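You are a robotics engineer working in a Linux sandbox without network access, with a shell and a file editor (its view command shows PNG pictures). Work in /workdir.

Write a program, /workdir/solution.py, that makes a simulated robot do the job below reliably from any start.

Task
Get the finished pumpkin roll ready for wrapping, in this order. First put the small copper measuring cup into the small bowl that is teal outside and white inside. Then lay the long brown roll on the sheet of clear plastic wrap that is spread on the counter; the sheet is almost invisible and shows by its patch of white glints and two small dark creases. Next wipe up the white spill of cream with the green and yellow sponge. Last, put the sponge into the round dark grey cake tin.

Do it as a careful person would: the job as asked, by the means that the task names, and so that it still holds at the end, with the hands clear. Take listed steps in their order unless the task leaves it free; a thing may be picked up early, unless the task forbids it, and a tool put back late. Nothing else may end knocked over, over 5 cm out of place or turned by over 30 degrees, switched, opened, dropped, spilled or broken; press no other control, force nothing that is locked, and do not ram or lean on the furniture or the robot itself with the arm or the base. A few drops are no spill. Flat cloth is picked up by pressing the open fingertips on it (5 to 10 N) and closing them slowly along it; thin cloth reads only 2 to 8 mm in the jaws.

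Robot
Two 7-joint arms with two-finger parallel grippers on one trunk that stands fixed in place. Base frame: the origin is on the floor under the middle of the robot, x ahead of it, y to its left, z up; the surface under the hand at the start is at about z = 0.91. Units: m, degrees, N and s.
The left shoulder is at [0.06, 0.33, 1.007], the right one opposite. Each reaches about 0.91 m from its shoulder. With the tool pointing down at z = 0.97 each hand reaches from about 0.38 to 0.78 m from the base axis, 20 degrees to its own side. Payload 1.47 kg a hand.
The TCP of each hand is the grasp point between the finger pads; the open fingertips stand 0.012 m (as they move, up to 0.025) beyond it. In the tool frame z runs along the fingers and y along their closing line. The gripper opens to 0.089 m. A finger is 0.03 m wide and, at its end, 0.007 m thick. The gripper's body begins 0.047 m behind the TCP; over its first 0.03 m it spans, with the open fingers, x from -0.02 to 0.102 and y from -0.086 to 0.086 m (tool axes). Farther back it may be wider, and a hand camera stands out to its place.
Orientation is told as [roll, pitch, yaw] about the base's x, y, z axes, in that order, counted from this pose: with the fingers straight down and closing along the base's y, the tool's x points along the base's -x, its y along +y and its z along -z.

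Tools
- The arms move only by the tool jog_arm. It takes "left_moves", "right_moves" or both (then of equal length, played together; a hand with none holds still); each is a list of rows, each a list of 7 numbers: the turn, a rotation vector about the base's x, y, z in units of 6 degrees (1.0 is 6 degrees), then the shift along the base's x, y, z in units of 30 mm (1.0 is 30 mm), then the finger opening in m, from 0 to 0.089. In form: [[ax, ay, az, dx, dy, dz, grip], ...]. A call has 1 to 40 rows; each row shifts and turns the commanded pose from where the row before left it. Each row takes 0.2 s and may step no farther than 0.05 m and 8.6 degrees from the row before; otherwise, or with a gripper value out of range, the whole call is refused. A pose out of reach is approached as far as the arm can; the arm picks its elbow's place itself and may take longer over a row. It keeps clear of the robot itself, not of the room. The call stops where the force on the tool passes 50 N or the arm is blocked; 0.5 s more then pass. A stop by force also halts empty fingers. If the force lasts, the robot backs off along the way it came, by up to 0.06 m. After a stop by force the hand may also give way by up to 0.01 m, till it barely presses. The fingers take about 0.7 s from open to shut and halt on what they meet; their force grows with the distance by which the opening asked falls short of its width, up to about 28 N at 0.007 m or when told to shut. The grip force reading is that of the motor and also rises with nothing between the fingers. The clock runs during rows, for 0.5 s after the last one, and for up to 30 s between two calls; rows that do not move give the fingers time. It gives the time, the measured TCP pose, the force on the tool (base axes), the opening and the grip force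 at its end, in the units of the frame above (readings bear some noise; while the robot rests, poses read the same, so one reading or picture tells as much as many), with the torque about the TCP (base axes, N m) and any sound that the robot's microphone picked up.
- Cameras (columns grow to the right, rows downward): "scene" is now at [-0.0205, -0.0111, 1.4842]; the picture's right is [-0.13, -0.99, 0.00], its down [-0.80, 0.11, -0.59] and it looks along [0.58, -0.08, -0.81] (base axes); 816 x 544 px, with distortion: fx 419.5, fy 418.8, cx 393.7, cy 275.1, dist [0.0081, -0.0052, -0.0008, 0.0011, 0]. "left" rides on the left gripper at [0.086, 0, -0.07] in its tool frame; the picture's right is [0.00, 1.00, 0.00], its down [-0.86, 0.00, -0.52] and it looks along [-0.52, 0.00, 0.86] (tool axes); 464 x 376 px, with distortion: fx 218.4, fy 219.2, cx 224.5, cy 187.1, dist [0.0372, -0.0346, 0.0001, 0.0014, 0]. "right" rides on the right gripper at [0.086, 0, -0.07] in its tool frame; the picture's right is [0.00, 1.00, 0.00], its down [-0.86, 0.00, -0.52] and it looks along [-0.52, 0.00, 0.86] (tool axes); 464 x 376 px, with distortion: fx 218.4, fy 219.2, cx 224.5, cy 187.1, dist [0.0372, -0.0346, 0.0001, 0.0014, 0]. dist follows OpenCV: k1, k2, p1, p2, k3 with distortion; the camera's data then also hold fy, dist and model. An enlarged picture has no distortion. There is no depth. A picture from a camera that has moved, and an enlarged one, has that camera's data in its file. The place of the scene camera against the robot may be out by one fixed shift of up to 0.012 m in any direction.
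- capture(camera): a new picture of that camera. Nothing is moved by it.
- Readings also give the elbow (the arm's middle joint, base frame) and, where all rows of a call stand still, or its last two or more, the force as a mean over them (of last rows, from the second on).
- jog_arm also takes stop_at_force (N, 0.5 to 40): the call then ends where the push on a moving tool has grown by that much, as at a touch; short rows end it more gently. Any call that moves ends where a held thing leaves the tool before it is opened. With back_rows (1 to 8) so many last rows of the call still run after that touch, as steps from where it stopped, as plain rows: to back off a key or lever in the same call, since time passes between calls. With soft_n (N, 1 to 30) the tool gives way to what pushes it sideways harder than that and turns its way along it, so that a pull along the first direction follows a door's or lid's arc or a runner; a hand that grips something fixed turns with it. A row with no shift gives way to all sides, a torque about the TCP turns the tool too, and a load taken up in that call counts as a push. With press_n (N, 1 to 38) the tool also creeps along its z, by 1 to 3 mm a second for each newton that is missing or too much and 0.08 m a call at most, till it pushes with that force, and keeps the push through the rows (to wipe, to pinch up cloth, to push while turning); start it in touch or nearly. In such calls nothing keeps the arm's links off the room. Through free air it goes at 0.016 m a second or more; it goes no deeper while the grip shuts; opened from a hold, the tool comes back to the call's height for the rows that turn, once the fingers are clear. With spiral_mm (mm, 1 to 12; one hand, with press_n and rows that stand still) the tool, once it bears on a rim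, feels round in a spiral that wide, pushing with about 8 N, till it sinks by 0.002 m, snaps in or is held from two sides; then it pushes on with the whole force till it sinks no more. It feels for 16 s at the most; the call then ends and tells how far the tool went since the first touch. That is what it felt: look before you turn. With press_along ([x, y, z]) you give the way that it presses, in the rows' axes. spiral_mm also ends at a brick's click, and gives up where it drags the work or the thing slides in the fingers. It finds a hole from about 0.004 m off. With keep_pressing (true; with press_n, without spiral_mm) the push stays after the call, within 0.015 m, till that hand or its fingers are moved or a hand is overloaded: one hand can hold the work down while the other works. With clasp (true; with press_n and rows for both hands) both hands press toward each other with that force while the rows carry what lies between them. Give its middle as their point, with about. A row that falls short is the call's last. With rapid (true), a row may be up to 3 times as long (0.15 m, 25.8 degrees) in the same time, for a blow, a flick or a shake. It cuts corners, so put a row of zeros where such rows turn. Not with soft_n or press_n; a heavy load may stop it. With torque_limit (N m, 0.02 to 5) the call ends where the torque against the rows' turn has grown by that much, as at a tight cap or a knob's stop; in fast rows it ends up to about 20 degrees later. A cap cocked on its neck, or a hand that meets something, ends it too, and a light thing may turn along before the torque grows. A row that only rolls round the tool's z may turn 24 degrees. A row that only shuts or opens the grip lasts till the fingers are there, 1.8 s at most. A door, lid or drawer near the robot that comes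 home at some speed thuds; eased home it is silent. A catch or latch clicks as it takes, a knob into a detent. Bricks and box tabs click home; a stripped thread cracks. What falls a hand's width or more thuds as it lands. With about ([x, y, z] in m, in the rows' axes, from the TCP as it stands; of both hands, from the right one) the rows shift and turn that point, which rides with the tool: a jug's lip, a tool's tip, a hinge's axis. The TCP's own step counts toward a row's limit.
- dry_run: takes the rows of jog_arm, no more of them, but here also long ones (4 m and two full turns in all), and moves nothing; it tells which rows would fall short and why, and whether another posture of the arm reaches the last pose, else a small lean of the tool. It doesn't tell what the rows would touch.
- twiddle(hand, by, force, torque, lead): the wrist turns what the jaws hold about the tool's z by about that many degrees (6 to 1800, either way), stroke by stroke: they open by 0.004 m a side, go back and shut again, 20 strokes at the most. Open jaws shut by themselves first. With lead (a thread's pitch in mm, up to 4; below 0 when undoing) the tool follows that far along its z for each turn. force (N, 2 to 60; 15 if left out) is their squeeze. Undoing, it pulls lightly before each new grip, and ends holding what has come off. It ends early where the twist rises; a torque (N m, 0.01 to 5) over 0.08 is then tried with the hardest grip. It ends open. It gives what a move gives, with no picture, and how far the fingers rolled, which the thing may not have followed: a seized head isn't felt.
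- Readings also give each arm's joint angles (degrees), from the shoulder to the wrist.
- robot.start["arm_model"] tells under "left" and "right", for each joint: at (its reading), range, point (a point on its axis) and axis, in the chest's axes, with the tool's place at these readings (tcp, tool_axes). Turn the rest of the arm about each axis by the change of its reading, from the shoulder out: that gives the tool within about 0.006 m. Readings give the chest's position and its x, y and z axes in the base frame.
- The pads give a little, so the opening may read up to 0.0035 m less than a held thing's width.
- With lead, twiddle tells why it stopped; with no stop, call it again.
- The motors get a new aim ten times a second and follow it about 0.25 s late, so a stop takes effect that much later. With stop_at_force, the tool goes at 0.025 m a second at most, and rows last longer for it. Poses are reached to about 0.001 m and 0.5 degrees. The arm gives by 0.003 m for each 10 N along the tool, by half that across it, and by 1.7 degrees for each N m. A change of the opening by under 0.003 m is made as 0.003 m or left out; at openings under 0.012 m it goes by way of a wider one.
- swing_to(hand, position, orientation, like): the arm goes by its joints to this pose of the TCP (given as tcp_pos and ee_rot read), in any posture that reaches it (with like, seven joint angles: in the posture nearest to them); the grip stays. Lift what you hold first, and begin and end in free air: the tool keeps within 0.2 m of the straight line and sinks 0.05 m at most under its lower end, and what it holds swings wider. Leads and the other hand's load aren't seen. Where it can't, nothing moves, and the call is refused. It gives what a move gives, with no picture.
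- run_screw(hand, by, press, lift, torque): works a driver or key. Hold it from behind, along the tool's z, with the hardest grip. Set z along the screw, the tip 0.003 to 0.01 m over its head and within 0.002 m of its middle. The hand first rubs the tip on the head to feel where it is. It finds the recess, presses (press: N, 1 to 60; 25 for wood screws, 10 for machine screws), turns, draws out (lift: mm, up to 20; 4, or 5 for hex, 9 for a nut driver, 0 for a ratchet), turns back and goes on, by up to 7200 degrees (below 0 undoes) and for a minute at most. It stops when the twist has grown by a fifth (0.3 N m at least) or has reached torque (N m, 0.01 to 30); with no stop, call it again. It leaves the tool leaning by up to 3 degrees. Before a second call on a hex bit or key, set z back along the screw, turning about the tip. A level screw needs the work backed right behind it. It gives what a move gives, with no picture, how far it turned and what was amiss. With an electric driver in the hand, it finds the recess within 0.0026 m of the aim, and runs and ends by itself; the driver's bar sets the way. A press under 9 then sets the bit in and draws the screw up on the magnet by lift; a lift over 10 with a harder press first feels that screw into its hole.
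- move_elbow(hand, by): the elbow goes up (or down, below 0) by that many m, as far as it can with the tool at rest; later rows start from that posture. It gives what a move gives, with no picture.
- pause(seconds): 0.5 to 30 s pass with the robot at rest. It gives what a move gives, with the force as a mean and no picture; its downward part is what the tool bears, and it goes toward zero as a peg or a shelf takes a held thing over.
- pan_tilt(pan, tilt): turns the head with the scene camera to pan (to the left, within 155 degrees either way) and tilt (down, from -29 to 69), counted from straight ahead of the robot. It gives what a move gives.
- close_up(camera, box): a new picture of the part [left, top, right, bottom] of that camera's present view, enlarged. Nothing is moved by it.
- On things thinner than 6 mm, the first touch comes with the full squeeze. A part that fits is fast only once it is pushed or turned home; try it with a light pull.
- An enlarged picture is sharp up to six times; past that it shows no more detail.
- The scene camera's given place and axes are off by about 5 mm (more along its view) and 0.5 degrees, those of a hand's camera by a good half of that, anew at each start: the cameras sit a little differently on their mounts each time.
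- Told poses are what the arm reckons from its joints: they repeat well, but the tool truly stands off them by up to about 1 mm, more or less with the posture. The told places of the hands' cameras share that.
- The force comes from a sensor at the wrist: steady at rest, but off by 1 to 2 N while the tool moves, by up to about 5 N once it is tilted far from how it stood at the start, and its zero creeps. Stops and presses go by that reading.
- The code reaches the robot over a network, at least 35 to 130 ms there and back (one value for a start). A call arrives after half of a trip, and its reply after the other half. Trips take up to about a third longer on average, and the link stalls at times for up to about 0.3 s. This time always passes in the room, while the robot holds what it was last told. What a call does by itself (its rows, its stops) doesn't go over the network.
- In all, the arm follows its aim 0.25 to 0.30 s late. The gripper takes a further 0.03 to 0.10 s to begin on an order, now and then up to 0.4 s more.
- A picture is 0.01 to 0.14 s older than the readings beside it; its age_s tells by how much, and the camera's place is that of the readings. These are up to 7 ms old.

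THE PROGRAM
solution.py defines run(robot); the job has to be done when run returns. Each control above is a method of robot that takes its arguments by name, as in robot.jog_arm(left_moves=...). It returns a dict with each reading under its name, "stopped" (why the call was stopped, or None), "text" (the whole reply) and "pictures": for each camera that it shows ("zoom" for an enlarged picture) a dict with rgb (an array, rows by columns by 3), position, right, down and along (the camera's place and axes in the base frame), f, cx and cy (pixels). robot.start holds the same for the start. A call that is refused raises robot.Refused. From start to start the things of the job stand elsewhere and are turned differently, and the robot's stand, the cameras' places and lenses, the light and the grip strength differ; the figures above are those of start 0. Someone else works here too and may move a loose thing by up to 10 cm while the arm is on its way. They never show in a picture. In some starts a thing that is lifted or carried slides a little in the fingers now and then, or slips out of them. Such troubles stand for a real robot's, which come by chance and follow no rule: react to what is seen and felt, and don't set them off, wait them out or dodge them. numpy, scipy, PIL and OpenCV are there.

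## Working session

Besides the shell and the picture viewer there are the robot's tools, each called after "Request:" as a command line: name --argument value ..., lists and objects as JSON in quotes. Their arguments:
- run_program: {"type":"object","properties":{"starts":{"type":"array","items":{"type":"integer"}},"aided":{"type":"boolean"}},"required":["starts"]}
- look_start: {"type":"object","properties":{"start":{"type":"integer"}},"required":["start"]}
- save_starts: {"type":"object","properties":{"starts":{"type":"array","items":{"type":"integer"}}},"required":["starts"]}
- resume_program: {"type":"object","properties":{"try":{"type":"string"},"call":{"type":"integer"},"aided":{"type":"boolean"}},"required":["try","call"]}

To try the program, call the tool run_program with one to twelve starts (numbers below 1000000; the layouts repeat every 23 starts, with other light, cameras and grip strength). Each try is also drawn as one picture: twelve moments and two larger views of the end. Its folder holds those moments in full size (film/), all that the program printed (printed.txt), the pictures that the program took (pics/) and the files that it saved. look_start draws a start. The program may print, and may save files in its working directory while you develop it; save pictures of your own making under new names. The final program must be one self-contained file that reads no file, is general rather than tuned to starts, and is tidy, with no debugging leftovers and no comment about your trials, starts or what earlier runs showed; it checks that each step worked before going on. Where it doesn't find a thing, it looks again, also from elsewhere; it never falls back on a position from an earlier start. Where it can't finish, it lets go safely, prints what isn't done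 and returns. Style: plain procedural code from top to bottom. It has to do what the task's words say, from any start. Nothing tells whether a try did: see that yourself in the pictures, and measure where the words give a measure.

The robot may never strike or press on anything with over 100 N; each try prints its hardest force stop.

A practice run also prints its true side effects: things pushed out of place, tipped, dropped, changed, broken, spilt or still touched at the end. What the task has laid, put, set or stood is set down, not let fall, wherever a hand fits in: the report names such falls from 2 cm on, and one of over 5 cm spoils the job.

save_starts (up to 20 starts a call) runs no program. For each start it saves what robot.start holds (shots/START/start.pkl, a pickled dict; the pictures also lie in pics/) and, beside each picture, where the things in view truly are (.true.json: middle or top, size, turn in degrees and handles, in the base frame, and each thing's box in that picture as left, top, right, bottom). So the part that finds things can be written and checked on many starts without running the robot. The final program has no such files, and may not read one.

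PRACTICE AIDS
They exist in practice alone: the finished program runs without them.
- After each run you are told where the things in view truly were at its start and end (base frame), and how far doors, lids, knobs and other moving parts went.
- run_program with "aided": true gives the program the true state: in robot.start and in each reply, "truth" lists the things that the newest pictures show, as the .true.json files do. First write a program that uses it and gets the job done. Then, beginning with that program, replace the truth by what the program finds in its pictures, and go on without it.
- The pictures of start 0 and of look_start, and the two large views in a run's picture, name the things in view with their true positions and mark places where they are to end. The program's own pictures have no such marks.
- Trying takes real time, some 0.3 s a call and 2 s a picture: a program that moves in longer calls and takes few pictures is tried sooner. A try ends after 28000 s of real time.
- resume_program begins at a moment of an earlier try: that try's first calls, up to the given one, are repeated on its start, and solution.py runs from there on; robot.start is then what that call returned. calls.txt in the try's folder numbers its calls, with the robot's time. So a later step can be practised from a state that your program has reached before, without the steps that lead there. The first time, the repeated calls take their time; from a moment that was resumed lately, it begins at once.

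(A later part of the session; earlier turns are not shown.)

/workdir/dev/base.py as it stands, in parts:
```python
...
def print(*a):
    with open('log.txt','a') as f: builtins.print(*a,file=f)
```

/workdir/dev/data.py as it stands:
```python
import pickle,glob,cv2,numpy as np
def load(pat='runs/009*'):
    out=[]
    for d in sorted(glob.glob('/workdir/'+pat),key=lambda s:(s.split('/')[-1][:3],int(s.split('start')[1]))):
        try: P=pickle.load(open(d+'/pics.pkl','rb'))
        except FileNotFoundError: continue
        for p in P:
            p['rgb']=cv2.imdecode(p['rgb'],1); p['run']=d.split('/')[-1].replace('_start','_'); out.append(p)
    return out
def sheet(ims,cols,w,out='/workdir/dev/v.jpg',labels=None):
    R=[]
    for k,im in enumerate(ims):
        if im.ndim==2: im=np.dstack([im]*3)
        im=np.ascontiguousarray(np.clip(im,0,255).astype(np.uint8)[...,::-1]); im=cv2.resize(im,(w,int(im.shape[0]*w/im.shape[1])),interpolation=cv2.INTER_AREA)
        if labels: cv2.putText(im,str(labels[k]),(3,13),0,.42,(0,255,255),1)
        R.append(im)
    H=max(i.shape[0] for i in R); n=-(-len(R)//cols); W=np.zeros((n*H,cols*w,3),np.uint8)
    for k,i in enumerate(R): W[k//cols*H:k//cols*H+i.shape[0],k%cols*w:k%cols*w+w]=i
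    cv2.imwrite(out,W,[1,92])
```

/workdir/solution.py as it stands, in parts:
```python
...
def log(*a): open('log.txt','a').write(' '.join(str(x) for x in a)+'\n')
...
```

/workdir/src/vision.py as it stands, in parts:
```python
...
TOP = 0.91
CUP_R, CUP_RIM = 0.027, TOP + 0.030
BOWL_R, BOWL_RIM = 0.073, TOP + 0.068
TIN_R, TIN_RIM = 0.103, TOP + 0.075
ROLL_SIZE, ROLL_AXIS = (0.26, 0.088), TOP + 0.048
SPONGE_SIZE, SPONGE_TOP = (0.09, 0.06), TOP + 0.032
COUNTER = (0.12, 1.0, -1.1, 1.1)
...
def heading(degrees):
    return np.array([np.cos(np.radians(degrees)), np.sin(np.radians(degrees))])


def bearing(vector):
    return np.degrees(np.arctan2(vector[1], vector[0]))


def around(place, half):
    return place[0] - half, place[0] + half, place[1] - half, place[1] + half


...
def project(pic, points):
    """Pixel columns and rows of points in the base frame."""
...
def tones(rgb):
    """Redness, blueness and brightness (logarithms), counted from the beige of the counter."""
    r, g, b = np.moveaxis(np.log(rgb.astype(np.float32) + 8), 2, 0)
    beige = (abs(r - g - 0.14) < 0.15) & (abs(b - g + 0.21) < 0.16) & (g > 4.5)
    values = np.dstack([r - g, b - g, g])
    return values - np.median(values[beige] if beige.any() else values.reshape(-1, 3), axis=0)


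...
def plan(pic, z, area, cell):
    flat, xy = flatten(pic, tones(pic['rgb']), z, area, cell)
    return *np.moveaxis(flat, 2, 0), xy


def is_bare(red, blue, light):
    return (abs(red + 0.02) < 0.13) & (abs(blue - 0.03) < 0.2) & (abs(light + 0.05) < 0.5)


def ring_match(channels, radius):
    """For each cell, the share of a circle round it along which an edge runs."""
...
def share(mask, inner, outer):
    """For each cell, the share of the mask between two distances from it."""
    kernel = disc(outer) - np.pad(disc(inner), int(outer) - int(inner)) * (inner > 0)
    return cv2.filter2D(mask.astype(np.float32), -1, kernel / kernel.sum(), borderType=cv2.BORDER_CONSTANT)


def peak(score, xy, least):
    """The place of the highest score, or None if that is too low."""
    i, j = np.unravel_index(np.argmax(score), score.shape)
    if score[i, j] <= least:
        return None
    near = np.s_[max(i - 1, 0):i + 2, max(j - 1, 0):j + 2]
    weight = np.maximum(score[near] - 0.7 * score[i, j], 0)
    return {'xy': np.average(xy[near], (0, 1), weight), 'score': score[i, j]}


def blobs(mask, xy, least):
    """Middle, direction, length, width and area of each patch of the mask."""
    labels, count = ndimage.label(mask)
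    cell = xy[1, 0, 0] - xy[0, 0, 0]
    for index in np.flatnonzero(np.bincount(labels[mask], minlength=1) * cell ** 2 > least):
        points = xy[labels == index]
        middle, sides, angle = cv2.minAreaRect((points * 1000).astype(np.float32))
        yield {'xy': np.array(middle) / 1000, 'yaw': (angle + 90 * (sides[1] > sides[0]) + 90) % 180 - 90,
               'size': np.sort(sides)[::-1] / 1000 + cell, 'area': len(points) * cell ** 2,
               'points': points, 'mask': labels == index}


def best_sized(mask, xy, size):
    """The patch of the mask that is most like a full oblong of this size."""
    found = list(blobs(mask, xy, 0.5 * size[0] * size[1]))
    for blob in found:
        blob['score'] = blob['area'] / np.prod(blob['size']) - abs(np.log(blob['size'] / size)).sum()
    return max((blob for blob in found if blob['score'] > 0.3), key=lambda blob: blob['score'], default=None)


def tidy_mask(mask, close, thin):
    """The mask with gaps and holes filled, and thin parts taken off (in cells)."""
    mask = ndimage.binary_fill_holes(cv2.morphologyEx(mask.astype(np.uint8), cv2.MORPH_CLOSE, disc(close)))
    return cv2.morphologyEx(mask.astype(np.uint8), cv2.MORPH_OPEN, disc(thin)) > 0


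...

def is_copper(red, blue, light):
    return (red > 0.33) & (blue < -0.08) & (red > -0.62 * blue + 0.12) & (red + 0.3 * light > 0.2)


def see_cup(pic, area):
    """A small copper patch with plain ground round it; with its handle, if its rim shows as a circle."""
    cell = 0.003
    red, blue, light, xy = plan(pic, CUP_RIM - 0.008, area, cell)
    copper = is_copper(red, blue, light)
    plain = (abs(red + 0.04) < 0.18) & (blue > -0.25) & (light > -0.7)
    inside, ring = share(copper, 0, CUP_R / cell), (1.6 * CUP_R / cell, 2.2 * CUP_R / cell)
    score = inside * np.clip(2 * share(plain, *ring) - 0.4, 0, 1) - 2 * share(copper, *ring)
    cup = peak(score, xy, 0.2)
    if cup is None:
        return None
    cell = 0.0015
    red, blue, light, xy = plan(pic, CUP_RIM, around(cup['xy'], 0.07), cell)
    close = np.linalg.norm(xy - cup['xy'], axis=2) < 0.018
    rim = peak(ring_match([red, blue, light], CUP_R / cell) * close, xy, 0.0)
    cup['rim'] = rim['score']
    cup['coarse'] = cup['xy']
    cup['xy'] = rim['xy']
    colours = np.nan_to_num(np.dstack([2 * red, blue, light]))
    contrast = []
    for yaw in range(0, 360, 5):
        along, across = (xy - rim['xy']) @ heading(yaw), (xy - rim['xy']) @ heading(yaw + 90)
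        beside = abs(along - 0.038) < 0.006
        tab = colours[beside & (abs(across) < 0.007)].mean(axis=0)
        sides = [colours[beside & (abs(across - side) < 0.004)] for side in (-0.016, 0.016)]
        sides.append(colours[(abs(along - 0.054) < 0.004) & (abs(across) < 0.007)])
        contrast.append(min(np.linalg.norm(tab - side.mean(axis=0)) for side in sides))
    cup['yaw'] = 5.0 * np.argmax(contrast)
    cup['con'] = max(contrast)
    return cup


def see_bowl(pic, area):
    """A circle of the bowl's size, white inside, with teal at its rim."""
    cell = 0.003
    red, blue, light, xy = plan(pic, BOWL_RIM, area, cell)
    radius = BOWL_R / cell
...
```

```bash
cd /workdir/src; python - <<'E'
s=open('vision.py').read()
head=s[:s.index("def is_copper")]
head=head.replace("def peak(score, xy, least):\n    \"\"\"The place of the highest score, or None if that is too low.\"\"\"","def peak(score, xy):\n    \"\"\"The place of the highest score, or None if nothing scores.\"\"\"").replace("if score[i, j] <= least:","if score[i, j] < 0.02:")
a=head.index("def best_sized"); b=head.index("def tidy_mask")
head=head[:a]+'''def best(found):
    return max(found, key=lambda thing: thing['score'], default=None)


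def best_sized(mask, xy, size):
    """The patch of the mask that is most like a full oblong of this size."""
    return best({**blob, 'score': blob['area'] / np.prod(blob['size']) - 0.7 * abs(np.log(blob['size'] / size)).sum()}
                for blob in blobs(mask, xy, 0.4 * size[0] * size[1]))


'''+head[b:]
head=head.replace("labels, count = ndimage.label(mask)","labels = ndimage.label(mask)[0]")
things='''def is_copper(red, blue, light):
    return (red > 0.33) & (blue < -0.08) & (red > 0.12 - 0.62 * blue) & (red + 0.3 * light > 0.2)


def see_cup(pic, area):
    """A small copper patch with plain ground round it."""
    cell = 0.003
    red, blue, light, xy = plan(pic, CUP_RIM - 0.008, area, cell)
    copper = is_copper(red, blue, light)
    plain = (abs(red + 0.04) < 0.18) & (blue > -0.25) & (light > -0.7)
    inside, ring = share(copper, 0, CUP_R / cell), (1.6 * CUP_R / cell, 2.2 * CUP_R / cell)
    cup = peak(1.6 * inside * np.clip(2 * share(plain, *ring) - 0.4, 0, 1) - 3 * share(copper, *ring), xy)
    return cup and {**cup, **cup_shape(pic, cup['xy'])}


def cup_shape(pic, place):
    """The middle of the cup's rim and the way its handle points; of a cup on its side, its long way."""
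    cell = 0.0015
    red, blue, light, xy = plan(pic, CUP_RIM, around(place, 0.08), cell)
    distance = np.linalg.norm(xy - place, axis=2)
    rim = peak(ring_match([red, blue, light], CUP_R / cell) * (distance < 0.018), xy)
    if rim is None or rim['score'] < 0.65:
        body = blobs(tidy_mask(is_copper(red, blue, light) & (distance < 0.05), 5, 2), xy, 0.0002)
        body = max(body, key=lambda blob: blob['area'], default={'xy': place, 'yaw': 0.0})
        return {'xy': body['xy'], 'yaw': body['yaw'], 'upright': False}
    colours = np.nan_to_num(np.dstack([2 * red, blue, light]))
    contrast = {}
    for yaw in range(0, 360, 5):
        along, across = (xy - rim['xy']) @ heading(yaw), (xy - rim['xy']) @ heading(yaw + 90)
        beside, in_line = abs(along - 0.038) < 0.006, abs(across) < 0.007
        tab = colours[beside & in_line].mean(axis=0)
        borders = (beside & (abs(across - 0.016) < 0.004), beside & (abs(across + 0.016) < 0.004),
                   in_line & (abs(along - 0.054) < 0.004))
        contrast[yaw] = min(np.linalg.norm(tab - colours[border].mean(axis=0)) for border in borders)
    return {'xy': rim['xy'], 'yaw': max(contrast, key=contrast.get), 'upright': True}


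def see_bowl(pic, area):
    """A circle of the bowl's size that is white inside; teal shows unless it is seen from above."""
    cell = 0.003
    red, blue, light, xy = plan(pic, BOWL_RIM, area, cell)
    radius = BOWL_R / cell
    white = share((abs(red + 0.1) < 0.13) & (blue > 0.04) & (light > -0.45), 0.5 * radius, 0.9 * radius)
    teal = share((red < -0.24) & (blue > 0.03) & (light > -1.1), 0.9 * radius, 1.4 * radius)
    from_above = np.linalg.norm(xy - pic['position'][:2], axis=2) < 0.5 * (pic['position'][2] - BOWL_RIM)
    score = ring_match([2 * red, 2 * blue, light], radius) * np.clip(1.5 * white, 0, 1)
    return peak(score * np.clip(0.5 + 6 * teal + from_above, 0, 1), xy)


def see_tin(pic, area):
    """A circle of the tin's size that is dark grey inside and has counter round it."""
    cell = 0.004
    red, blue, light, xy = plan(pic, TIN_RIM, area, cell)
    radius = TIN_R / cell
    grey = share((abs(red + 0.1) < 0.17) & (blue > 0.05) & (light < -0.35), 0, 0.9 * radius)
    outside = share(is_bare(red, blue, light), 1.1 * radius, 1.4 * radius)
    return peak(ring_match([red, blue, light], radius) * grey * np.clip(2.5 * outside, 0, 1), xy)


def see_roll(pic, area):
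    """An orange-brown oblong of the roll's size; its place is midway between its flanks."""
    red, blue, light, xy = plan(pic, ROLL_AXIS, area, 0.002)
    crust = (red - 0.5 * blue > 0.22) & (red > 0.06) & (blue < -0.12) & (light + 0.8 * red > -0.45)
    roll = best_sized(tidy_mask(crust, 4, 10), xy, ROLL_SIZE)
    if roll:
        offsets, across = roll['points'] - roll['xy'], heading(roll['yaw'] + 90)
        waist = offsets[abs(offsets @ heading(roll['yaw'])) < 0.04]
        roll['xy'] = roll['xy'] + across * np.mean(waist @ across)
    return roll


def see_sponge(pic, area):
    red, blue, light, xy = plan(pic, SPONGE_TOP, area, 0.002)
    return best_sized(tidy_mask((red < -0.35) & (blue < 0.05), 2, 3), xy, SPONGE_SIZE)


def see_spill(pic, area):
    """An even, sharply edged patch that is whiter than the bare counter round it."""
    red, blue, light, xy = plan(pic, TOP, area, 0.002)
    white = cv2.medianBlur(np.nan_to_num(blue - red + 0.5 * light), 5)
    excess = white - cv2.morphologyEx(np.maximum(white, -0.1), cv2.MORPH_OPEN, np.ones((45, 45)))
    bare, pale = is_bare(red, blue, light), (red > -0.28) & (blue > 0) & (light > -0.1)
    found = []
    for level in (0.06, 0.1, 0.16, 0.26):
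        for blob in blobs(tidy_mask((excess > level) & pale, 1, 4), xy, 0.0012):
            if blob['size'][0] > min(0.14, 2.2 * blob['size'][1]) or blob['area'] < 0.62 * np.prod(blob['size']):
                continue
            inside = blob['mask'].astype(np.uint8)
            depth = cv2.distanceTransform(inside, cv2.DIST_L2, 3) - cv2.distanceTransform(1 - inside, cv2.DIST_L2, 3)
            step = np.percentile(white[abs(depth - 3) < 1.1], 25) - np.percentile(white[abs(depth + 3) < 1.1], 75)
            sharp = max(step, 0) / (abs(step) + 2 * white[depth > 2].std() + 0.03)
            found.append({**blob, 'score': sharp * bare[abs(depth + 6) < 4].mean() * min(blob['area'] / 0.003, 1)})
    return best(found)


def see_glints(pic):
    """The places of the small white glints on the bare counter in an enlarged picture."""
    rgb = pic['rgb']
    gleam = np.log((rgb[..., 2] + 8.0) / (cv2.medianBlur(rgb, 9)[..., 2] + 8.0))
    bare = is_bare(*np.moveaxis(tones(cv2.medianBlur(rgb, 5)), 2, 0))
    bare = cv2.erode(bare.astype(np.uint8), np.ones((13, 13))) > 0
    grain = np.median(abs(gleam[bare])) if bare.any() else 0
    v, u = np.nonzero(bare & (gleam > max(0.1, 6.7 * grain)))
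    rays = pic['f'] * pic['along'] + np.outer(u - pic['cx'], pic['right']) + np.outer(v - pic['cy'], pic['down'])
    return (pic['position'] + rays * (TOP - pic['position'][2]) / rays[:, 2:])[:, :2]


def glint_patch(glints):
    """The largest patch of the counter that is strewn with glints."""
    cell = 0.01
    rows, columns = np.arange(COUNTER[0], COUNTER[1], cell), np.arange(COUNTER[2], COUNTER[3], cell)
    xy = np.dstack(np.meshgrid(rows[1:], columns[1:], indexing='ij')) - cell / 2
    strewn = np.histogram2d(*glints.T, [rows, columns])[0] > 0
    strewn &= share(strewn, 0, 4) > 0.07
    return best({**blob, 'xy': blob['points'].mean(axis=0), 'score': blob['area']}
                for blob in blobs(tidy_mask(strewn, 5, 2), xy, 0.01))


def centred_on_fingers(pic):
    """A hand's picture with the camera's place corrected sideways by the fully open fingertips."""
    row, middle, scale = int(pic['cy'] + 0.33 * pic['f']), int(pic['cx']), pic['f']
    near, far = int(0.26 * scale), int(0.5 * scale)
    grey = np.log(pic['rgb'][row - 18:row + 18].mean(axis=2) + 20)
    slope = cv2.Sobel(cv2.GaussianBlur(grey, (5, 5), 1), -1, 1, 0)
    left = middle - far + slope[:, middle - far:middle - near].argmax(axis=1)
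    right = middle + near + slope[:, middle + near:middle + far].argmin(axis=1)
    offsets = (left + right) / 2 - pic['cx']
    if np.ptp(np.percentile(offsets, [20, 80])) > 1.5:
        return pic
    return {**pic, 'position': pic['position'] - pic['right'] * np.median(offsets) * 0.12 / scale}


SEE = {'cup': see_cup, 'bowl': see_bowl, 'roll': see_roll, 'spill': see_spill, 'sponge': see_sponge, 'tin': see_tin}
'''
open('vision.py','w').write(head+things)
E
cat > arms.py <<'E'


# ---------------------------------------------------------------- arms

SHOULDER = {'left': np.array([0.06, 0.33]), 'right': np.array([0.06, -0.33])}
DOWN = np.diag([-1.0, 1.0, -1.0])
CAMERA = np.array([0.086, 0.0, -0.07])
OPEN = 0.089
CLEAR = TOP + 0.27

reading = {}    # the newest readings
aim = {}        # the commanded pose of each hand
opening = {}    # the commanded opening of each hand
taken_at = {}   # for a hand that holds something, the pose at which it took it
known = {}      # the newest sighting of each thing


def pose(xy, z, yaw, lean):
    """A TCP pose: the camera is on the side that yaw names, and the fingers lean that way."""
    return np.array([*xy, z]), Rotation.from_euler('yz', [lean, yaw + 180], degrees=True).as_matrix() @ DOWN


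def at_height(goal, z):
    return np.array([*goal[0][:2], z]), goal[1]


def measured(hand):
    turn = Rotation.from_euler('xyz', reading[hand + '_ee_rot'], degrees=True)
    return np.array(reading[hand + '_tcp_pos']), turn.as_matrix() @ DOWN


def difference(start, goal):
    return goal[0] - start[0], Rotation.from_matrix(goal[1] @ start[1].T).as_rotvec(degrees=True)


def outward(hand, place):
    return bearing(place - SHOULDER[hand])


def nearest_hand(*places):
    return min(SHOULDER, key=lambda hand: max(np.linalg.norm(place - SHOULDER[hand]) for place in places))


def rows_through(hand, poses, step):
    rows = []
    for start, goal in zip([aim[hand], *poses], poses):
        shift, turn = difference(start, goal)
        count = 1 + int(max(np.linalg.norm(shift) / step, np.linalg.norm(turn) / (200 * step)))
        rows += [[*(turn / 6 / count).tolist(), *(shift / 0.03 / count).tolist(), opening[hand]]] * count
    return rows


def in_reach(robot, hand, *poses):
    reply = robot.dry_run(**{hand + '_moves': rows_through(hand, poses, 2.0)})
    return 'every row is in reach' in reply['text']


def move(robot, hand, *poses, step=0.04, **options):
    """Goes through the poses in straight lines; returns whether nothing stopped it."""
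    rows = rows_through(hand, poses, step)
    for first in range(0, len(rows), 40):
        reading.update(robot.jog_arm(**{hand + '_moves': rows[first:first + 40]}, **options))
        if reading['stopped']:
            break
    shift, turn = difference(measured(hand), poses[-1])
    astray = np.linalg.norm(shift) > 0.005 or np.linalg.norm(turn) > 2
    aim[hand] = measured(hand) if reading['stopped'] or astray or 'press_n' in options else poses[-1]
    return not reading['stopped']


def set_height(robot, hand, z, **options):
    return move(robot, hand, at_height(aim[hand], z), **options)


def feel_down(robot, hand, z, force):
    """Sinks slowly to z or to a touch, and returns the height reached."""
    set_height(robot, hand, z, step=0.003, stop_at_force=force)
    return reading[hand + '_tcp_pos'][2]


def set_fingers(robot, hand, *widths):
    reading.update(robot.jog_arm(**{hand + '_moves': [[0, 0, 0, 0, 0, 0, width] for width in widths]}))
    opening[hand] = widths[-1]


def holds(hand):
    return reading[hand + '_grasp_force'] > 1.0 and reading[hand + '_grip_width'] > 0.015


def travel(robot, hand, goal):
    """Goes to a high pose over the top of what stands on the counter, with the other hand out of the way."""
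    for other in SHOULDER:
        if other != hand:
            park(robot, other)
    rise(robot, hand)
    return move(robot, hand, goal)


def rise(robot, hand):
    """Goes straight up to a clear height, leaning as much as the reach demands."""
    place = aim[hand][0]
    if place[2] > CLEAR - 0.02:
        return
    goal = at_height(aim[hand], CLEAR)
    for lean in (15, 25, 35):
        if in_reach(robot, hand, goal):
            break
        goal = pose(place[:2], CLEAR, outward(hand, place[:2]), lean)
    move(robot, hand, at_height(aim[hand], max(place[2], TOP + 0.12)), goal)


def park_pose(hand):
    return pose((0.42, 1.1 * SHOULDER[hand][1]), TOP + 0.42, 0, 10)


def park(robot, hand):
    if np.linalg.norm(aim[hand][0] - park_pose(hand)[0]) > 0.01:
        rise(robot, hand)
        move(robot, hand, park_pose(hand))


def get_ready(robot):
    """Raises both hands and brings the arms into a posture with room to turn."""
    reading.update(robot.start)
    for hand in SHOULDER:
        aim[hand], opening[hand] = measured(hand), OPEN
        set_height(robot, hand, max(aim[hand][0][2], TOP + 0.39))
    waiting = list(SHOULDER)
    for hand in waiting * 2:
        if hand not in waiting:
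            continue
        position, axes = park_pose(hand)
        orientation = Rotation.from_matrix(axes @ DOWN).as_euler('xyz', degrees=True)
        try:
            reading.update(robot.swing_to(hand=hand, position=position.tolist(), orientation=orientation.tolist(),
                                          like=[0, -20, 0, 80, 0, 100, 0]))
        except robot.Refused:
            continue
        aim[hand] = measured(hand) if reading['stopped'] else (position, axes)
        waiting.remove(hand)


def release(robot, hand, width):
    """Opens no wider than needed, rises out of the way and opens fully."""
    set_fingers(robot, hand, width)
    taken_at.pop(hand, None)
    set_height(robot, hand, max(aim[hand][0][2], TOP + 0.13), step=0.02)
    set_fingers(robot, hand, OPEN)


# ---------------------------------------------------------------- looking for things

def picture(robot, camera):
    return robot.capture(camera=camera)['pictures'][camera]


def enlarged(robot, hand, place, half):
    """An enlarged picture from a hand's camera, of the counter within some distance of a place."""
    pic = picture(robot, hand)
    spot = np.array([*place, TOP])
    u, v = project(pic, spot)
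    span = half * pic['f'] / np.linalg.norm(spot - pic['position'])
    height, width = pic['rgb'].shape[:2]
    box = np.clip([u - 1.2 * span, v - span, u + 1.2 * span, v + span], 0, [width, height, width, height])
    return robot.close_up(camera=hand, box=[int(edge) for edge in box])['pictures']['zoom']


def look_at(robot, hand, place, height=0.38):
    """Brings a hand's camera to that height over the counter, with the place in view beyond the fingers."""
    distance = np.linalg.norm(place - SHOULDER[hand])
    axes = pose(place, TOP, outward(hand, place), np.clip((distance - 0.33) * 120, 0, 31))[1]
    ray = axes @ [-0.26, 0, 0.97]
    position = np.array([*place, TOP]) + ray * height / ray[2] - axes @ CAMERA
    out = position[:2] - SHOULDER[hand]
    position[:2] = SHOULDER[hand] + out * np.clip(np.linalg.norm(out), 0.24, 0.64) / np.linalg.norm(out)
    travel(robot, hand, (position, axes))


def sight(pic, name, place, least):
    """The thing in this picture near the place, or None; a sighting is noted."""
    thing = SEE[name](pic, around(place, 0.28))
    if thing is None or thing['score'] < least:
        return None
    known[name] = thing
    return thing


def survey(robot, names):
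    """With the hands parked, notes the likeliest place of each thing in the pictures of all cameras."""
    for hand in SHOULDER:
        park(robot, hand)
    pics = [picture(robot, camera) for camera in ('scene', *SHOULDER)]
    for name in names:
        thing = best(filter(None, (SEE[name](pic, COUNTER) for pic in pics)))
        if thing and thing['score'] > 0.3:
            known[name] = thing


def spots(near):
    """Places from which the whole counter within reach is seen, the nearest first."""
    grid = [np.array([x, y]) for x in (0.36, 0.64) for y in np.arange(-0.8, 0.81, 0.32) if x < 0.5 or abs(y) < 0.7]
    return sorted(grid, key=lambda spot: np.linalg.norm(spot - near))


def guesses(robot, name):
    """Places worth a close look: the last sighting, what a new survey and the head find, then everywhere."""
    last = known.pop(name, None)
    if last:
        yield last['xy']
    survey(robot, [name])
    if name in known:
        yield known.pop(name)['xy']
    for pan in (-40, 40, 0):
        robot.pan_tilt(pan=pan, tilt=48)
        thing = SEE[name](picture(robot, 'scene'), COUNTER)
        if thing and thing['score'] > 0.3:
            yield thing['xy']
    yield from spots(last['xy'] if last else np.array([0.4, 0.0]))


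def find(robot, name, hand=None):
    """The thing as a hand's camera sees it from above."""
    for place in guesses(robot, name):
        for _ in range(3):
            looker = hand if hand and np.linalg.norm(place - SHOULDER[hand]) < 0.85 else nearest_hand(place)
            look_at(robot, looker, place)
            thing = sight(picture(robot, looker), name, place, 0.25)
            if thing is None:
                break
            if np.linalg.norm(thing['xy'] - place) < 0.04 and thing['score'] > 0.45:
                return thing
            place = known.pop(name)['xy']
    raise RuntimeError(f'the {name} was not found')


def rough_place(robot, name):
    return (known.get(name) or find(robot, name))['xy']


def glints_round(robot, place):
    hand = nearest_hand(place)
    look_at(robot, hand, place, 0.45)
    return see_glints(enlarged(robot, hand, place, 0.25))


def find_wrap(robot, near):
    """The sheet, from the glints of several views that close in on its middle."""
    for place in (near, *spots(near)):
        glints = np.zeros((0, 2))
        for view in range(4):
            glints = np.vstack([glints, glints_round(robot, place)])
            patch = glint_patch(glints)
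            if patch is None:
                break
            if view and np.linalg.norm(patch['xy'] - place) < 0.03 and patch['area'] > 0.05:
                return patch
            place = patch['xy']
    raise RuntimeError('the plastic wrap was not found')


def home_in(robot, hand, name, hover, least):
    """Hovers at the pose that hover gives for the thing until it is seen to lie there; None if it is gone."""
    thing = known[name]
    for _ in range(4):
        move(robot, hand, hover(thing))
        pic = picture(robot, hand)
        if hand not in taken_at:
            pic = centred_on_fingers(pic)
        before, thing = thing, sight(pic, name, thing['xy'], least)
        if thing is None or np.linalg.norm(thing['xy'] - before['xy']) > 0.03:
            return None
        shift, turn = difference(aim[hand], hover(thing))
        if np.linalg.norm(shift) < 0.008 and np.linalg.norm(turn) < 8:
            return thing
    return None
E
cat > steps.py <<'E'


# ---------------------------------------------------------------- the steps

def half_turn_toward(yaw, wanted):
    """The yaw or its opposite, whichever is nearer to the wanted one."""
    return wanted + (yaw - wanted + 90) % 180 - 90


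def first_in_reach(robot, hand, goals, hover_z):
    for goal in goals:
        if in_reach(robot, hand, at_height(goal, hover_z), goal):
            return goal
    raise RuntimeError(f'a place is out of reach of the {hand} hand')


def grip_pose(robot, hand, place, z, yaw, leans, hover_z):
    """The first reachable pose at the place, with the camera on either end of the given line."""
    yaw = half_turn_toward(yaw, outward(hand, place))
    goals = [pose(place, z, side, lean) for side in (yaw, yaw + 180) for lean in leans]
    return first_in_reach(robot, hand, goals, hover_z)


def come_down_over(robot, hand, goal):
    """From a look at a thing to a pose just above it, from the top as far as the reach allows."""
    for z in (CLEAR, CLEAR - 0.05):
        if in_reach(robot, hand, at_height(goal, z), goal):
            return move(robot, hand, at_height(goal, z), goal)
    return move(robot, hand, goal)


def take(robot, hand, name, grip, hover_z, width, force):
    """Brings the open fingers round the thing at the pose that grip gives; False if it is not there."""
    goal = grip(known[name])
    come_down_over(robot, hand, at_height(goal, hover_z))
    thing = home_in(robot, hand, name, lambda thing: at_height(grip(thing), hover_z), 0.4)
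    if thing is None:
        return False
    goal = grip(thing)
    opening[hand] = width
    move(robot, hand, at_height(goal, max(goal[0][2] + 0.04, known[name].get('top', 0))), step=0.02)
    if feel_down(robot, hand, goal[0][2], force) > goal[0][2] + 0.007:
        release(robot, hand, width)
        return False
    taken_at[hand] = aim[hand]
    return True


def carry(robot, hand, *poses, step=0.025):
    """Moves what the hand holds; if that has slipped out, the hand opens and rises and False is returned."""
    move(robot, hand, *poses, step=step)
    if holds(hand):
        return True
    release(robot, hand, OPEN)
    return False


def set_down_in(robot, hand, name, over, hover_z, lowest, width):
    """Carries what the hand holds over the bowl or the tin, lowers it to a touch and lets go."""
    for _ in range(3):
        if not carry(robot, hand, at_height(aim[hand], max(aim[hand][0][2], hover_z)), over(known[name])):
            return False
        vessel = home_in(robot, hand, name, over, 0.25)
        if vessel:
            if not carry(robot, hand, over(vessel), at_height(over(vessel), TOP + 0.095), step=0.02):
                return False
            if feel_down(robot, hand, lowest, 2.0) < TOP + 0.065:
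                was_held = holds(hand)
                release(robot, hand, min(reading[hand + '_grip_width'] + width, OPEN))
                return was_held
        find(robot, name, hand)
    raise RuntimeError(f'the way into the {name} is blocked')


def lies_in(robot, hand, name, vessel, radius):
    find(robot, vessel, hand)
    thing = sight(picture(robot, hand), name, known[vessel]['xy'], 0.3)
    return thing is not None and np.linalg.norm(thing['xy'] - known[vessel]['xy']) < radius


def put_cup_in_bowl(robot):
    hover_z = TOP + 0.14
    known['cup at first'] = find(robot, 'cup')
    for _ in range(6):
        hand = nearest_hand(rough_place(robot, 'cup'), rough_place(robot, 'bowl'))

        def grip(cup):
            out = outward(hand, cup['xy'])
            yaw = half_turn_toward(cup['yaw'], out)
            if cup['upright']:
                yaw += np.clip(out - yaw, -30, 30)
            return grip_pose(robot, hand, cup['xy'], CUP_RIM + 0.003, yaw, (15, 8, 0, 25), hover_z)

        def over(bowl):
            goals = [pose(bowl['xy'], hover_z, outward(hand, bowl['xy']), lean) for lean in (20, 26, 32, 10, 0)]
            return first_in_reach(robot, hand, goals, hover_z)

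        find(robot, 'bowl', hand)
        find(robot, 'cup', hand)
        if not take(robot, hand, 'cup', grip, TOP + 0.12, 0.08, 2.5):
            continue
        set_fingers(robot, hand, 0.07, 0.062, 0.054, 0.045 if known['cup']['upright'] else 0.018)
        set_down_in(robot, hand, 'bowl', over, hover_z, TOP + 0.025, 0.009)
        if lies_in(robot, hand, 'cup', 'bowl', 0.045):
            return
    raise RuntimeError('the cup did not stay in the bowl')


def lay_roll_on_wrap(robot):
    wrap = find_wrap(robot, known['cup at first']['xy'])
    for _ in range(6):
        hand = nearest_hand(rough_place(robot, 'roll'), wrap['xy'])

        def grip(roll):
            return grip_pose(robot, hand, roll['xy'], TOP + 0.034, roll['yaw'], (10, 18, 3), TOP + 0.17)

        find(robot, 'roll', hand)
        if not take(robot, hand, 'roll', grip, TOP + 0.17, OPEN, 4.0):
            continue
        low = aim[hand][0][2]
        set_fingers(robot, hand, 0.082, 0.076, 0.07, 0.064)
        set_height(robot, hand, low + 0.012, step=0.006)
        set_fingers(robot, hand, 0.059, 0.054)
        lifted = at_height(aim[hand], low + 0.06)
        over = np.array([*wrap['xy'], low + 0.06]), lifted[1]
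        if not carry(robot, hand, lifted, step=0.012) or not carry(robot, hand, over, step=0.015):
            continue
        feel_down(robot, hand, low, 7.0)
        release(robot, hand, OPEN)
        known['roll']['xy'] = wrap['xy']
        roll = find(robot, 'roll', hand)
        wrap = glint_patch(np.vstack([glints_round(robot, wrap['xy']), roll['points']])) or wrap
        if np.linalg.norm(roll['xy'] - wrap['xy']) < 0.05:
            return
    raise RuntimeError('the roll did not come to lie on the wrap')


def take_sponge(robot, hand):
    def grip(sponge):
        return grip_pose(robot, hand, sponge['xy'], SPONGE_TOP + 0.002, sponge['yaw'], (4, 0, 14, -8), TOP + 0.13)

    for _ in range(5):
        find(robot, 'sponge', hand)
        if take(robot, hand, 'sponge', grip, TOP + 0.13, 0.078, 3.0):
            set_fingers(robot, hand, 0.068, 0.058, 0.047)
            if carry(robot, hand, at_height(aim[hand], TOP + 0.13)):
                return
    raise RuntimeError('the sponge could not be picked up')


def sponge_hand(robot):
    return nearest_hand(*(rough_place(robot, name) for name in ('spill', 'sponge', 'tin')))


def wipe_spill(robot):
    hand = sponge_hand(robot)
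    find(robot, 'tin', hand)
    spill = find(robot, 'spill', hand)
    enlarged(robot, hand, spill['xy'], 0.1)
    for _ in range(2):
        if hand not in taken_at:
            take_sponge(robot, hand)
        out = outward(hand, spill['xy'])
        yaw = half_turn_toward(bearing(known['tin']['xy'] - spill['xy']), out)
        turn = Rotation.from_euler('z', yaw - bearing(taken_at[hand][1][:, 0]), degrees=True)
        axes = turn.as_matrix() @ taken_at[hand][1]
        half = abs((spill['points'] - spill['xy']) @ heading(yaw + 90)).max() + 0.02
        ends = [spill['xy'] + lane * heading(yaw) + side * half * heading(yaw + 90)
                for lane in (0, 0.014, -0.014) for side in (1, -1)]
        start = np.array([*spill['xy'], TOP + 0.13]), axes
        come_down_over(robot, hand, start)
        if not carry(robot, hand, at_height(start, TOP + 0.06)):
            continue
        z = feel_down(robot, hand, TOP + 0.026, 3.0)
        move(robot, hand, *((np.array([*end, z]), axes) for end in (*ends, spill['xy'])), step=0.014,
             press_n=5, press_along=[0, 0, -1])
        carry(robot, hand, at_height(aim[hand], TOP + 0.13))
        look_at(robot, hand, spill['xy'])
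        enlarged(robot, hand, spill['xy'], 0.1)


def put_sponge_in_tin(robot):
    hand = next(iter(taken_at), None) or sponge_hand(robot)
    for _ in range(5):
        if hand not in taken_at:
            take_sponge(robot, hand)

        def over(tin):
            out = outward(hand, tin['xy'])
            goals = [pose(tin['xy'] - 0.01 * heading(out), TOP + 0.2, out, lean) for lean in (6, 14, 24, 0)]
            return first_in_reach(robot, hand, goals, TOP + 0.2)

        find(robot, 'tin', hand)
        set_down_in(robot, hand, 'tin', over, TOP + 0.2, TOP + 0.03, 0.026)
        if lies_in(robot, hand, 'sponge', 'tin', 0.07):
            return
    raise RuntimeError('the sponge did not stay in the tin')


def clear_hands(robot):
    """Sets down whatever is still held where it was taken, and parks both hands."""
    for hand, place in list(taken_at.items()):
        move(robot, hand, at_height(aim[hand], max(aim[hand][0][2], TOP + 0.1)))
        move(robot, hand, at_height(place, aim[hand][0][2]), at_height(place, place[0][2] + 0.05), step=0.02)
        feel_down(robot, hand, place[0][2], 4.0)
        release(robot, hand, OPEN)
    for hand in SHOULDER:
        park(robot, hand)


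def run(robot):
    for memory in (reading, aim, opening, taken_at, known):
        memory.clear()
    steps = {'putting the cup into the bowl': put_cup_in_bowl, 'laying the roll on the wrap': lay_roll_on_wrap,
             'wiping up the spill': wipe_spill, 'putting the sponge into the tin': put_sponge_in_tin}
    try:
        get_ready(robot)
        survey(robot, SEE)
        for title, step in list(steps.items()):
            step(robot)
            del steps[title]
    except (RuntimeError, robot.Refused) as trouble:
        print(f'Stopped: {trouble}. Not done: {"; ".join(steps)}.')
    try:
        clear_hands(robot)
    except robot.Refused as refusal:
        print(f'The hands could not be parked: {refusal}')
E
cat > debug.py <<'E'


# ======== dev logging
import pickle as _pk, traceback as _tb
_P=[]; _T={}; _F=open('log.txt','w'); _ctx=['']
def _log(*a): _F.write(' '.join(str(x) for x in a)+'\n'); _F.flush()
_K=dict(cup='cup',bowl='cereal',tin='tin',roll='roll',sponge='sponge',spill='roll')
class _R:
    def __init__(s,r): s.r=r; s.start=r.start; s.Refused=r.Refused; s.n=0; s.tr(r.start)
    def tr(s,o):
        for t in o.get('truth',None) or []:
            q=_T.get(t['name'])
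            if q and np.linalg.norm(np.subtract(q['centre'],t['centre']))>.004: _log('   TRUTH',t['name'],q['centre'],'->',t['centre'],t.get('tilt',''))
            _T[t['name']]=t
    def __getattr__(s,n):
        f=getattr(s.r,n)
        def g(**k):
            if AUDIT and n=='jog_arm' and len(k)==1 and any(abs(v)>1e-3 for v in list(k.values())[0][0][:6]) and 'roll' not in _ctx[0]: k['stop_at_force']=4
            o=f(**k); s.n+=1; s.tr(o)
            if n in('capture','close_up'):
                p=dict(list(o['pictures'].values())[0]); p['rgb']=cv2.imencode('.png',p['rgb'])[1]
                p.update(tag=_tb.extract_stack()[-3].name,cam=k['camera'],truth=o.get('truth',[]),all=dict(_T),n=s.n,ctx=_ctx[0],zoom=n=='close_up'); _P.append(p)
            elif n=='dry_run':
                if 'every row' not in o['text']: _log(s.n,'dry',_tb.extract_stack()[-3].name,o['text'][:110].replace('\n',' '))
            else:
                h=k.get('hand') or ('left' if 'left_moves' in k else 'right')
                _log(s.n,'%.1f'%o['time'],'/'.join(x.name for x in _tb.extract_stack()[-4:-1] if x.name!='move'),h[0],np.round(o[h+'_tcp_pos'],3).tolist(),[round(v) for v in o[h+'_ee_rot']],'F',o[h+'_wrist_force'],'w',o[h+'_grip_width'],o[h+'_grasp_force'],'STOP '+o['stopped'][:90] if o['stopped'] else '', [v for kk,v in o.items() if 'sound' in kk or 'heard' in kk] or '')
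            return o
        return g
def _wrap(name,f):
    def g(pic,area):
        r=f(pic,area); t=[t for k,t in _T.items() if _K[name] in k]; e=''
        if _P: _P[-1].setdefault('want',[]).append((name,area))
        if r and t and name!='spill':
            c=np.array(t[0]['centre'][:2])-(.009*heading(t[0]['yaw']) if name=='cup' else 0); e='err '+str(np.round((r['xy']-c)*1e3,1))
        _log('   see',name,r and {k:np.round(v,3).tolist() for k,v in r.items() if k not in('points','mask')},e); return r
    return g
for _n in SEE: SEE[_n]=_wrap(_n,SEE[_n])
_gp=glint_patch
def glint_patch(g):
    r=_gp(g); _log('   wrap',len(g),r and (np.round(r['xy'],3),round(r['area'],3))); return r
def _step(f):
    def g(robot): _ctx[0]=f.__name__; _log('==',f.__name__); return f(robot)
    return g
put_cup_in_bowl,lay_roll_on_wrap,wipe_spill,put_sponge_in_tin=map(_step,(put_cup_in_bowl,lay_roll_on_wrap,wipe_spill,put_sponge_in_tin))
_run=run
def run(robot):
    try: _run(_R(robot))
    finally: _pk.dump(_P,open('pics.pkl','wb'))
E
cat > build.sh <<'E'
cd /workdir/src
cat vision.py arms.py steps.py > clean.py
if [ "$1" = clean ]; then cp clean.py ../solution.py; else (cat clean.py; echo "AUDIT=${2:-0}"; cat debug.py) > ../solution.py; fi
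python -m py_compile ../solution.py && wc -l clean.py
E
sh build.sh dev; cd ../dev; for n in cup bowl spill roll; do echo == $n; python ev.py $n 2>&1 | cut -c1-170 | grep -v '^   009.* '$n' ' | grep -A6 -E '^(good|bad|lowest)' | grep -v -E '^(--|own|worst)' | head -22; done
```

```text
769 clean.py
== cup
good 173 bad 19 miss ['s5 scene start', 's17 scene start'] t 0.13675264211801383
lowest
   009_8 right bowl [ 0.3 -8.4] {'score': 0.076, 'yaw': 0.0, 'upright': 0.0, 'dyaw': 165}
   009_14 right wrapz [-19.7 -14.4] {'score': 0.255, 'yaw': -30.256, 'upright': 0.0, 'dyaw': -155}
   009_20 right bowl [ 1.  -1.7] {'score': 0.267, 'yaw': 180.0, 'upright': 1.0, 'dyaw': 80}
   s33 left start [ 3.2 10.3] {'score': 0.278, 'yaw': -24.905, 'upright': 0.0, 'dyaw': -176}
   009_17 scene survey [16.4 11.1] {'score': 0.348, 'yaw': -71.565, 'upright': 0.0, 'dyaw': 147}
   s22 left start [ 2.8 10.2] {'score': 0.35, 'yaw': -28.61, 'upright': 0.0, 'dyaw': -178}
bad
   s8 left start [0.98 0.73] {'score': 0.32, 'yaw': 42.138, 'upright': 0.0, 'dyaw': -153} False
   s39 left start [0.99 0.79] {'score': 0.311, 'yaw': 45.0, 'upright': 0.0, 'dyaw': 109} False
   s12 left start [0.99 0.69] {'score': 0.279, 'yaw': 45.0, 'upright': 0.0, 'dyaw': 24} False
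   s34 left start [0.99 0.69] {'score': 0.268, 'yaw': 45.0, 'upright': 0.0, 'dyaw': 3} False
   s16 left start [0.99 0.79] {'score': 0.229, 'yaw': 41.987, 'upright': 0.0, 'dyaw': 106} False
   s29 left start [0.98 0.73] {'score': 0.223, 'yaw': 43.919, 'upright': 0.0, 'dyaw': -61} False
== bowl
good 110 bad 150 miss [] t 0.14913610495053806
lowest
   s37 left start [-7.6 -2. ] {'score': 0.242}
   s29 left start [-13.5   1.4] {'score': 0.248}
   s8 left start [-1.8 -0.2] {'score': 0.256}
   s15 right start [ 6.9 -6.8] {'score': 0.271}
   s23 left start [-5.1 -1.9] {'score': 0.302}
   s24 left start [-4.9 -5.1] {'score': 0.322}
bad
   s27 scene start [ 0.74 -0.44] {'score': 0.892} True
   s0 scene start [ 0.72 -0.28] {'score': 0.848} True
   009_12 right survey [ 0.32 -0.48] {'score': 0.353} False
   009_17 left survey [0.57 0.3 ] {'score': 0.324} False
   009_5 right roll [ 0.36 -0.62] {'score': 0.319} False
   009_17 right roll [ 0.31 -0.68] {'score': 0.318} False
== spill
good 216 bad 44 miss [] t 0.41908976848308854
lowest
   009_20 left sponge [-16.9  22.2] {'yaw': 66.038, 'area': 0.001, 'score': 0.212, 'size': [0.062, 0.028]}
   009_12 right bowl [12.7 30.2] {'yaw': -29.745, 'area': 0.002, 'score': 0.231, 'size': [0.058, 0.035]}
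   009_20 right bowl [ 6.7 33.8] {'yaw': -29.055, 'area': 0.002, 'score': 0.276, 'size': [0.065, 0.037]}
   009_14 right bowl [14.6 14.8] {'yaw': -61.39, 'area': 0.002, 'score': 0.318, 'size': [0.065, 0.043]}
   009_6 left sponge [-12.4  21.2] {'yaw': 63.435, 'area': 0.002, 'score': 0.322, 'size': [0.069, 0.037]}
   009_8 right cup [  5.6 -12.3] {'yaw': -22.249, 'area': 0.002, 'score': 0.345, 'size': [0.068, 0.035]}
bad
   s5 left start [0.62 0.41] {'yaw': 6.009, 'area': 0.005, 'score': 0.654, 'size': [0.113, 0.063]} False
   s16 scene start [0.53 0.79] {'yaw': -90.0, 'area': 0.003, 'score': 0.572, 'size': [0.06, 0.06]} True
   s13 right start [ 0.97 -0.22] {'yaw': -90.0, 'area': 0.004, 'score': 0.566, 'size': [0.116, 0.056]} False
   s17 left start [0.54 0.3 ] {'yaw': 8.13, 'area': 0.003, 'score': 0.554, 'size': [0.063, 0.052]} False
   009_17 left survey [0.54 0.4 ] {'yaw': 5.194, 'area': 0.002, 'score': 0.419, 'size': [0.052, 0.05]} False
   009_5 left survey [0.58 0.4 ] {'yaw': -90.0, 'area': 0.002, 'score': 0.401, 'size': [0.052, 0.052]} False
== roll
good 187 bad 23 miss [] t 0.13178774393521822
lowest
   009_5 right sponge [-7.9 -1.5] {'yaw': 7.907, 'area': 0.021, 'score': 0.213, 'size': [0.188, 0.144]}
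   009_12 right cup [22.6 16.7] {'yaw': -22.109, 'area': 0.012, 'score': 0.335, 'size': [0.188, 0.099]}
   009_17 right sponge [-18.3 -11.4] {'yaw': 7.352, 'area': 0.026, 'score': 0.335, 'size': [0.217, 0.146]}
   009_14 right bowl [ 27.  -10.1] {'yaw': 0.0, 'area': 0.01, 'score': 0.343, 'size': [0.168, 0.072]}
   009_14 right wrapz [-27.  -15.6] {'yaw': 0.0, 'area': 0.014, 'score': 0.35, 'size': [0.188, 0.104]}
   009_5 right tin [28.  6.] {'yaw': 14.036, 'area': 0.018, 'score': 0.381, 'size': [0.202, 0.116]}
bad
   009_8 right surveyz [ 0.35 -0.13] {'yaw': -11.47, 'area': 0.013, 'score': 0.552, 'size': [0.213, 0.084]} False
   009_6 right surveyz [ 0.34 -0.13] {'yaw': -10.886, 'area': 0.012, 'score': 0.523, 'size': [0.208, 0.083]} False
   009_6 left spill [ 0.33 -0.11] {'yaw': 2.663, 'area': 0.013, 'score': 0.46, 'size': [0.172, 0.093]} False
   009_14 left spill [ 0.33 -0.16] {'yaw': 4.014, 'area': 0.012, 'score': 0.446, 'size': [0.173, 0.091]} False
   009_2 left spill [ 0.34 -0.16] {'yaw': 3.122, 'area': 0.012, 'score': 0.429, 'size': [0.17, 0.093]} False
   009_10 left spill [ 0.34 -0.16] {'yaw': 3.18, 'area': 0.011, 'score': 0.42, 'size': [0.166, 0.091]} False
```

Request:
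run_program --starts '[0,5]' --aided true

```text
start 0: the program crashed; ended at 9 s after 7 calls; force stops 0; side effects: sponge was laid on the spill, not wiped over it; picture: runs/010_start0/film.png
truly, at the start (base frame, m): copper measuring cup middle [0.52, -0.457, 0.925], turned -178.0 degrees; cereal bowl middle [0.68, -0.27, 0.944], turned -90.0 degrees; pumpkin roll middle [0.38, -0.161, 0.946]; plastic wrap sheet middle [0.425, -0.396, 0.91], its own corners [[0.245, -0.245, 0.91], [0.312, -0.495, 0.91], [0.605, -0.545, 0.91], [0.536, -0.327, 0.91]], 96% lying open; sponge middle [0.264, 0.113, 0.926]; cake tin middle [0.444, 0.269, 0.947], turned 86.0 degrees; tap lever middle [0.545, -0.093, 0.967], turned to 0.0 degrees (shut 0.0, open 55.0)
truly, at the end (base frame, m): copper measuring cup middle [0.52, -0.457, 0.925], turned -178.0 degrees; cereal bowl middle [0.68, -0.27, 0.944], turned -90.0 degrees; pumpkin roll middle [0.38, -0.161, 0.946]; plastic wrap sheet middle [0.425, -0.396, 0.91], its own corners [[0.245, -0.245, 0.91], [0.312, -0.495, 0.91], [0.605, -0.545, 0.91], [0.536, -0.327, 0.91]], 96% lying open; sponge middle [0.264, 0.113, 0.926]; cake tin middle [0.444, 0.269, 0.947], turned 86.0 degrees
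truly, parts that move: tap lever turns from 0 (shut) to 55 (open) degrees: 0 at the start, 0 to 0 on the way, 0 at the end
Traceback (most recent call last):
  File "solution.py", line 818, in run
    try: _run(_R(robot))
         ~~~~^^^^^^^^^^^
  File "solution.py", line 760, in run
    survey(robot, SEE)
    ~~~~~~^^^^^^^^^^^^
  File "solution.py", line 461, in survey
    thing = best(filter(None, (SEE[name](pic, COUNTER) for pic in pics)))
  File "solution.py", line 118, in best
    return max(found, key=lambda thing: thing['score'], default=None)
  File "solution.py", line 461, in <genexpr>
    thing = best(filter(None, (SEE[name](pic, COUNTER) for pic in pics)))
                               ~~~~~~~~~^^^^^^^^^^^^^^
  File "solution.py", line 806, in g
    _log('   see',name,r and {k:np.round(v,3).tolist() for k,v in r.items() if k not in('points','mask')},e); return r
                                ~~~~~~~~^^^^^
numpy._core._exceptions._UFuncOutputCastingError: Cannot cast ufunc 'multiply' output from dtype('float64') to dtype('bool') with casting rule 'same_kind'

start 5: the program crashed; ended at 9 s after 7 calls; force stops 0; side effects: sponge was laid on the spill, not wiped over it; picture: runs/010_start5/film.png
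truly, at the start (base frame, m): copper measuring cup middle [0.329, -0.767, 0.925], turned -170.0 degrees; cereal bowl middle [0.73, -0.62, 0.944], turned -90.0 degrees; pumpkin roll middle [0.43, -0.511, 0.946]; plastic wrap sheet middle [0.475, -0.746, 0.91], its own corners [[0.295, -0.595, 0.91], [0.362, -0.845, 0.91], [0.655, -0.895, 0.91], [0.586, -0.677, 0.91]], 96% lying open; sponge middle [0.318, -0.029, 0.926]; cake tin middle [0.514, -0.056, 0.947], turned 0.0 degrees
truly, at the end (base frame, m): copper measuring cup middle [0.329, -0.767, 0.925], turned -170.0 degrees; cereal bowl middle [0.73, -0.62, 0.944], turned -90.0 degrees; pumpkin roll middle [0.43, -0.511, 0.946]; plastic wrap sheet middle [0.475, -0.746, 0.91], its own corners [[0.295, -0.595, 0.91], [0.362, -0.845, 0.91], [0.655, -0.895, 0.91], [0.586, -0.677, 0.91]], 96% lying open; sponge middle [0.318, -0.029, 0.926]; cake tin middle [0.514, -0.056, 0.947], turned 0.0 degrees; tap lever middle [0.595, -0.443, 0.967], turned to 0.0 degrees (shut 0.0, open 55.0)
truly, parts that move: tap lever turns from 0 (shut) to 55 (open) degrees: 0 at the start, 0 to 0 on the way, 0 at the end
Traceback (most recent call last):
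  File "solution.py", line 818, in run
    try: _run(_R(robot))
         ~~~~^^^^^^^^^^^
  File "solution.py", line 760, in run
    survey(robot, SEE)
    ~~~~~~^^^^^^^^^^^^
  File "solution.py", line 461, in survey
    thing = best(filter(None, (SEE[name](pic, COUNTER) for pic in pics)))
  File "solution.py", line 118, in best
    return max(found, key=lambda thing: thing['score'], default=None)
  File "solution.py", line 461, in <genexpr>
    thing = best(filter(None, (SEE[name](pic, COUNTER) for pic in pics)))
                               ~~~~~~~~~^^^^^^^^^^^^^^
  File "solution.py", line 806, in g
    _log('   see',name,r and {k:np.round(v,3).tolist() for k,v in r.items() if k not in('points','mask')},e); return r
                                ~~~~~~~~^^^^^
numpy._core._exceptions._UFuncOutputCastingError: Cannot cast ufunc 'multiply' output from dtype('float64') to dtype('bool') with casting rule 'same_kind'
```

```bash
cd /workdir/src; sed -i 's/np.round(v,3).tolist() for k,v in r.items()/np.round(np.asarray(v,float),3).tolist() for k,v in r.items()/' debug.py; sh build.sh dev
```

```text
769 clean.py
```

Request:
run_program --starts '[0]' --aided true

```text
start 0: the program ran to its end; ended at 143 s after 163 calls; force stops 0; side effects: sponge was laid on the spill, not wiped over it; picture: runs/011_start0/film.png
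truly, at the start (base frame, m): copper measuring cup middle [0.52, -0.457, 0.925], turned -178.0 degrees; cereal bowl middle [0.68, -0.27, 0.944], turned -90.0 degrees; pumpkin roll middle [0.38, -0.161, 0.946]; plastic wrap sheet middle [0.425, -0.396, 0.91], its own corners [[0.245, -0.245, 0.91], [0.312, -0.495, 0.91], [0.605, -0.545, 0.91], [0.536, -0.327, 0.91]], 96% lying open; sponge middle [0.264, 0.113, 0.926]; cake tin middle [0.444, 0.269, 0.947], turned 86.0 degrees; tap lever middle [0.545, -0.093, 0.967], turned to 0.0 degrees (shut 0.0, open 55.0)
truly, at the end (base frame, m): copper measuring cup middle [0.672, -0.274, 0.933], turned -156.0 degrees; cereal bowl middle [0.68, -0.27, 0.944], turned -90.0 degrees; pumpkin roll middle [0.38, -0.162, 0.946]; plastic wrap sheet middle [0.425, -0.396, 0.91], its own corners [[0.245, -0.245, 0.91], [0.312, -0.495, 0.91], [0.605, -0.545, 0.91], [0.536, -0.327, 0.91]], 96% lying open; sponge middle [0.264, 0.113, 0.926]; cake tin middle [0.444, 0.269, 0.947], turned 86.0 degrees
truly, parts that move: tap lever turns from 0 (shut) to 55 (open) degrees: 0 at the start, 0 to 0 on the way, 0 at the end
Stopped: the roll did not come to lie on the wrap. Not done: laying the roll on the wrap; wiping up the spill; putting the sponge into the tin.
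```

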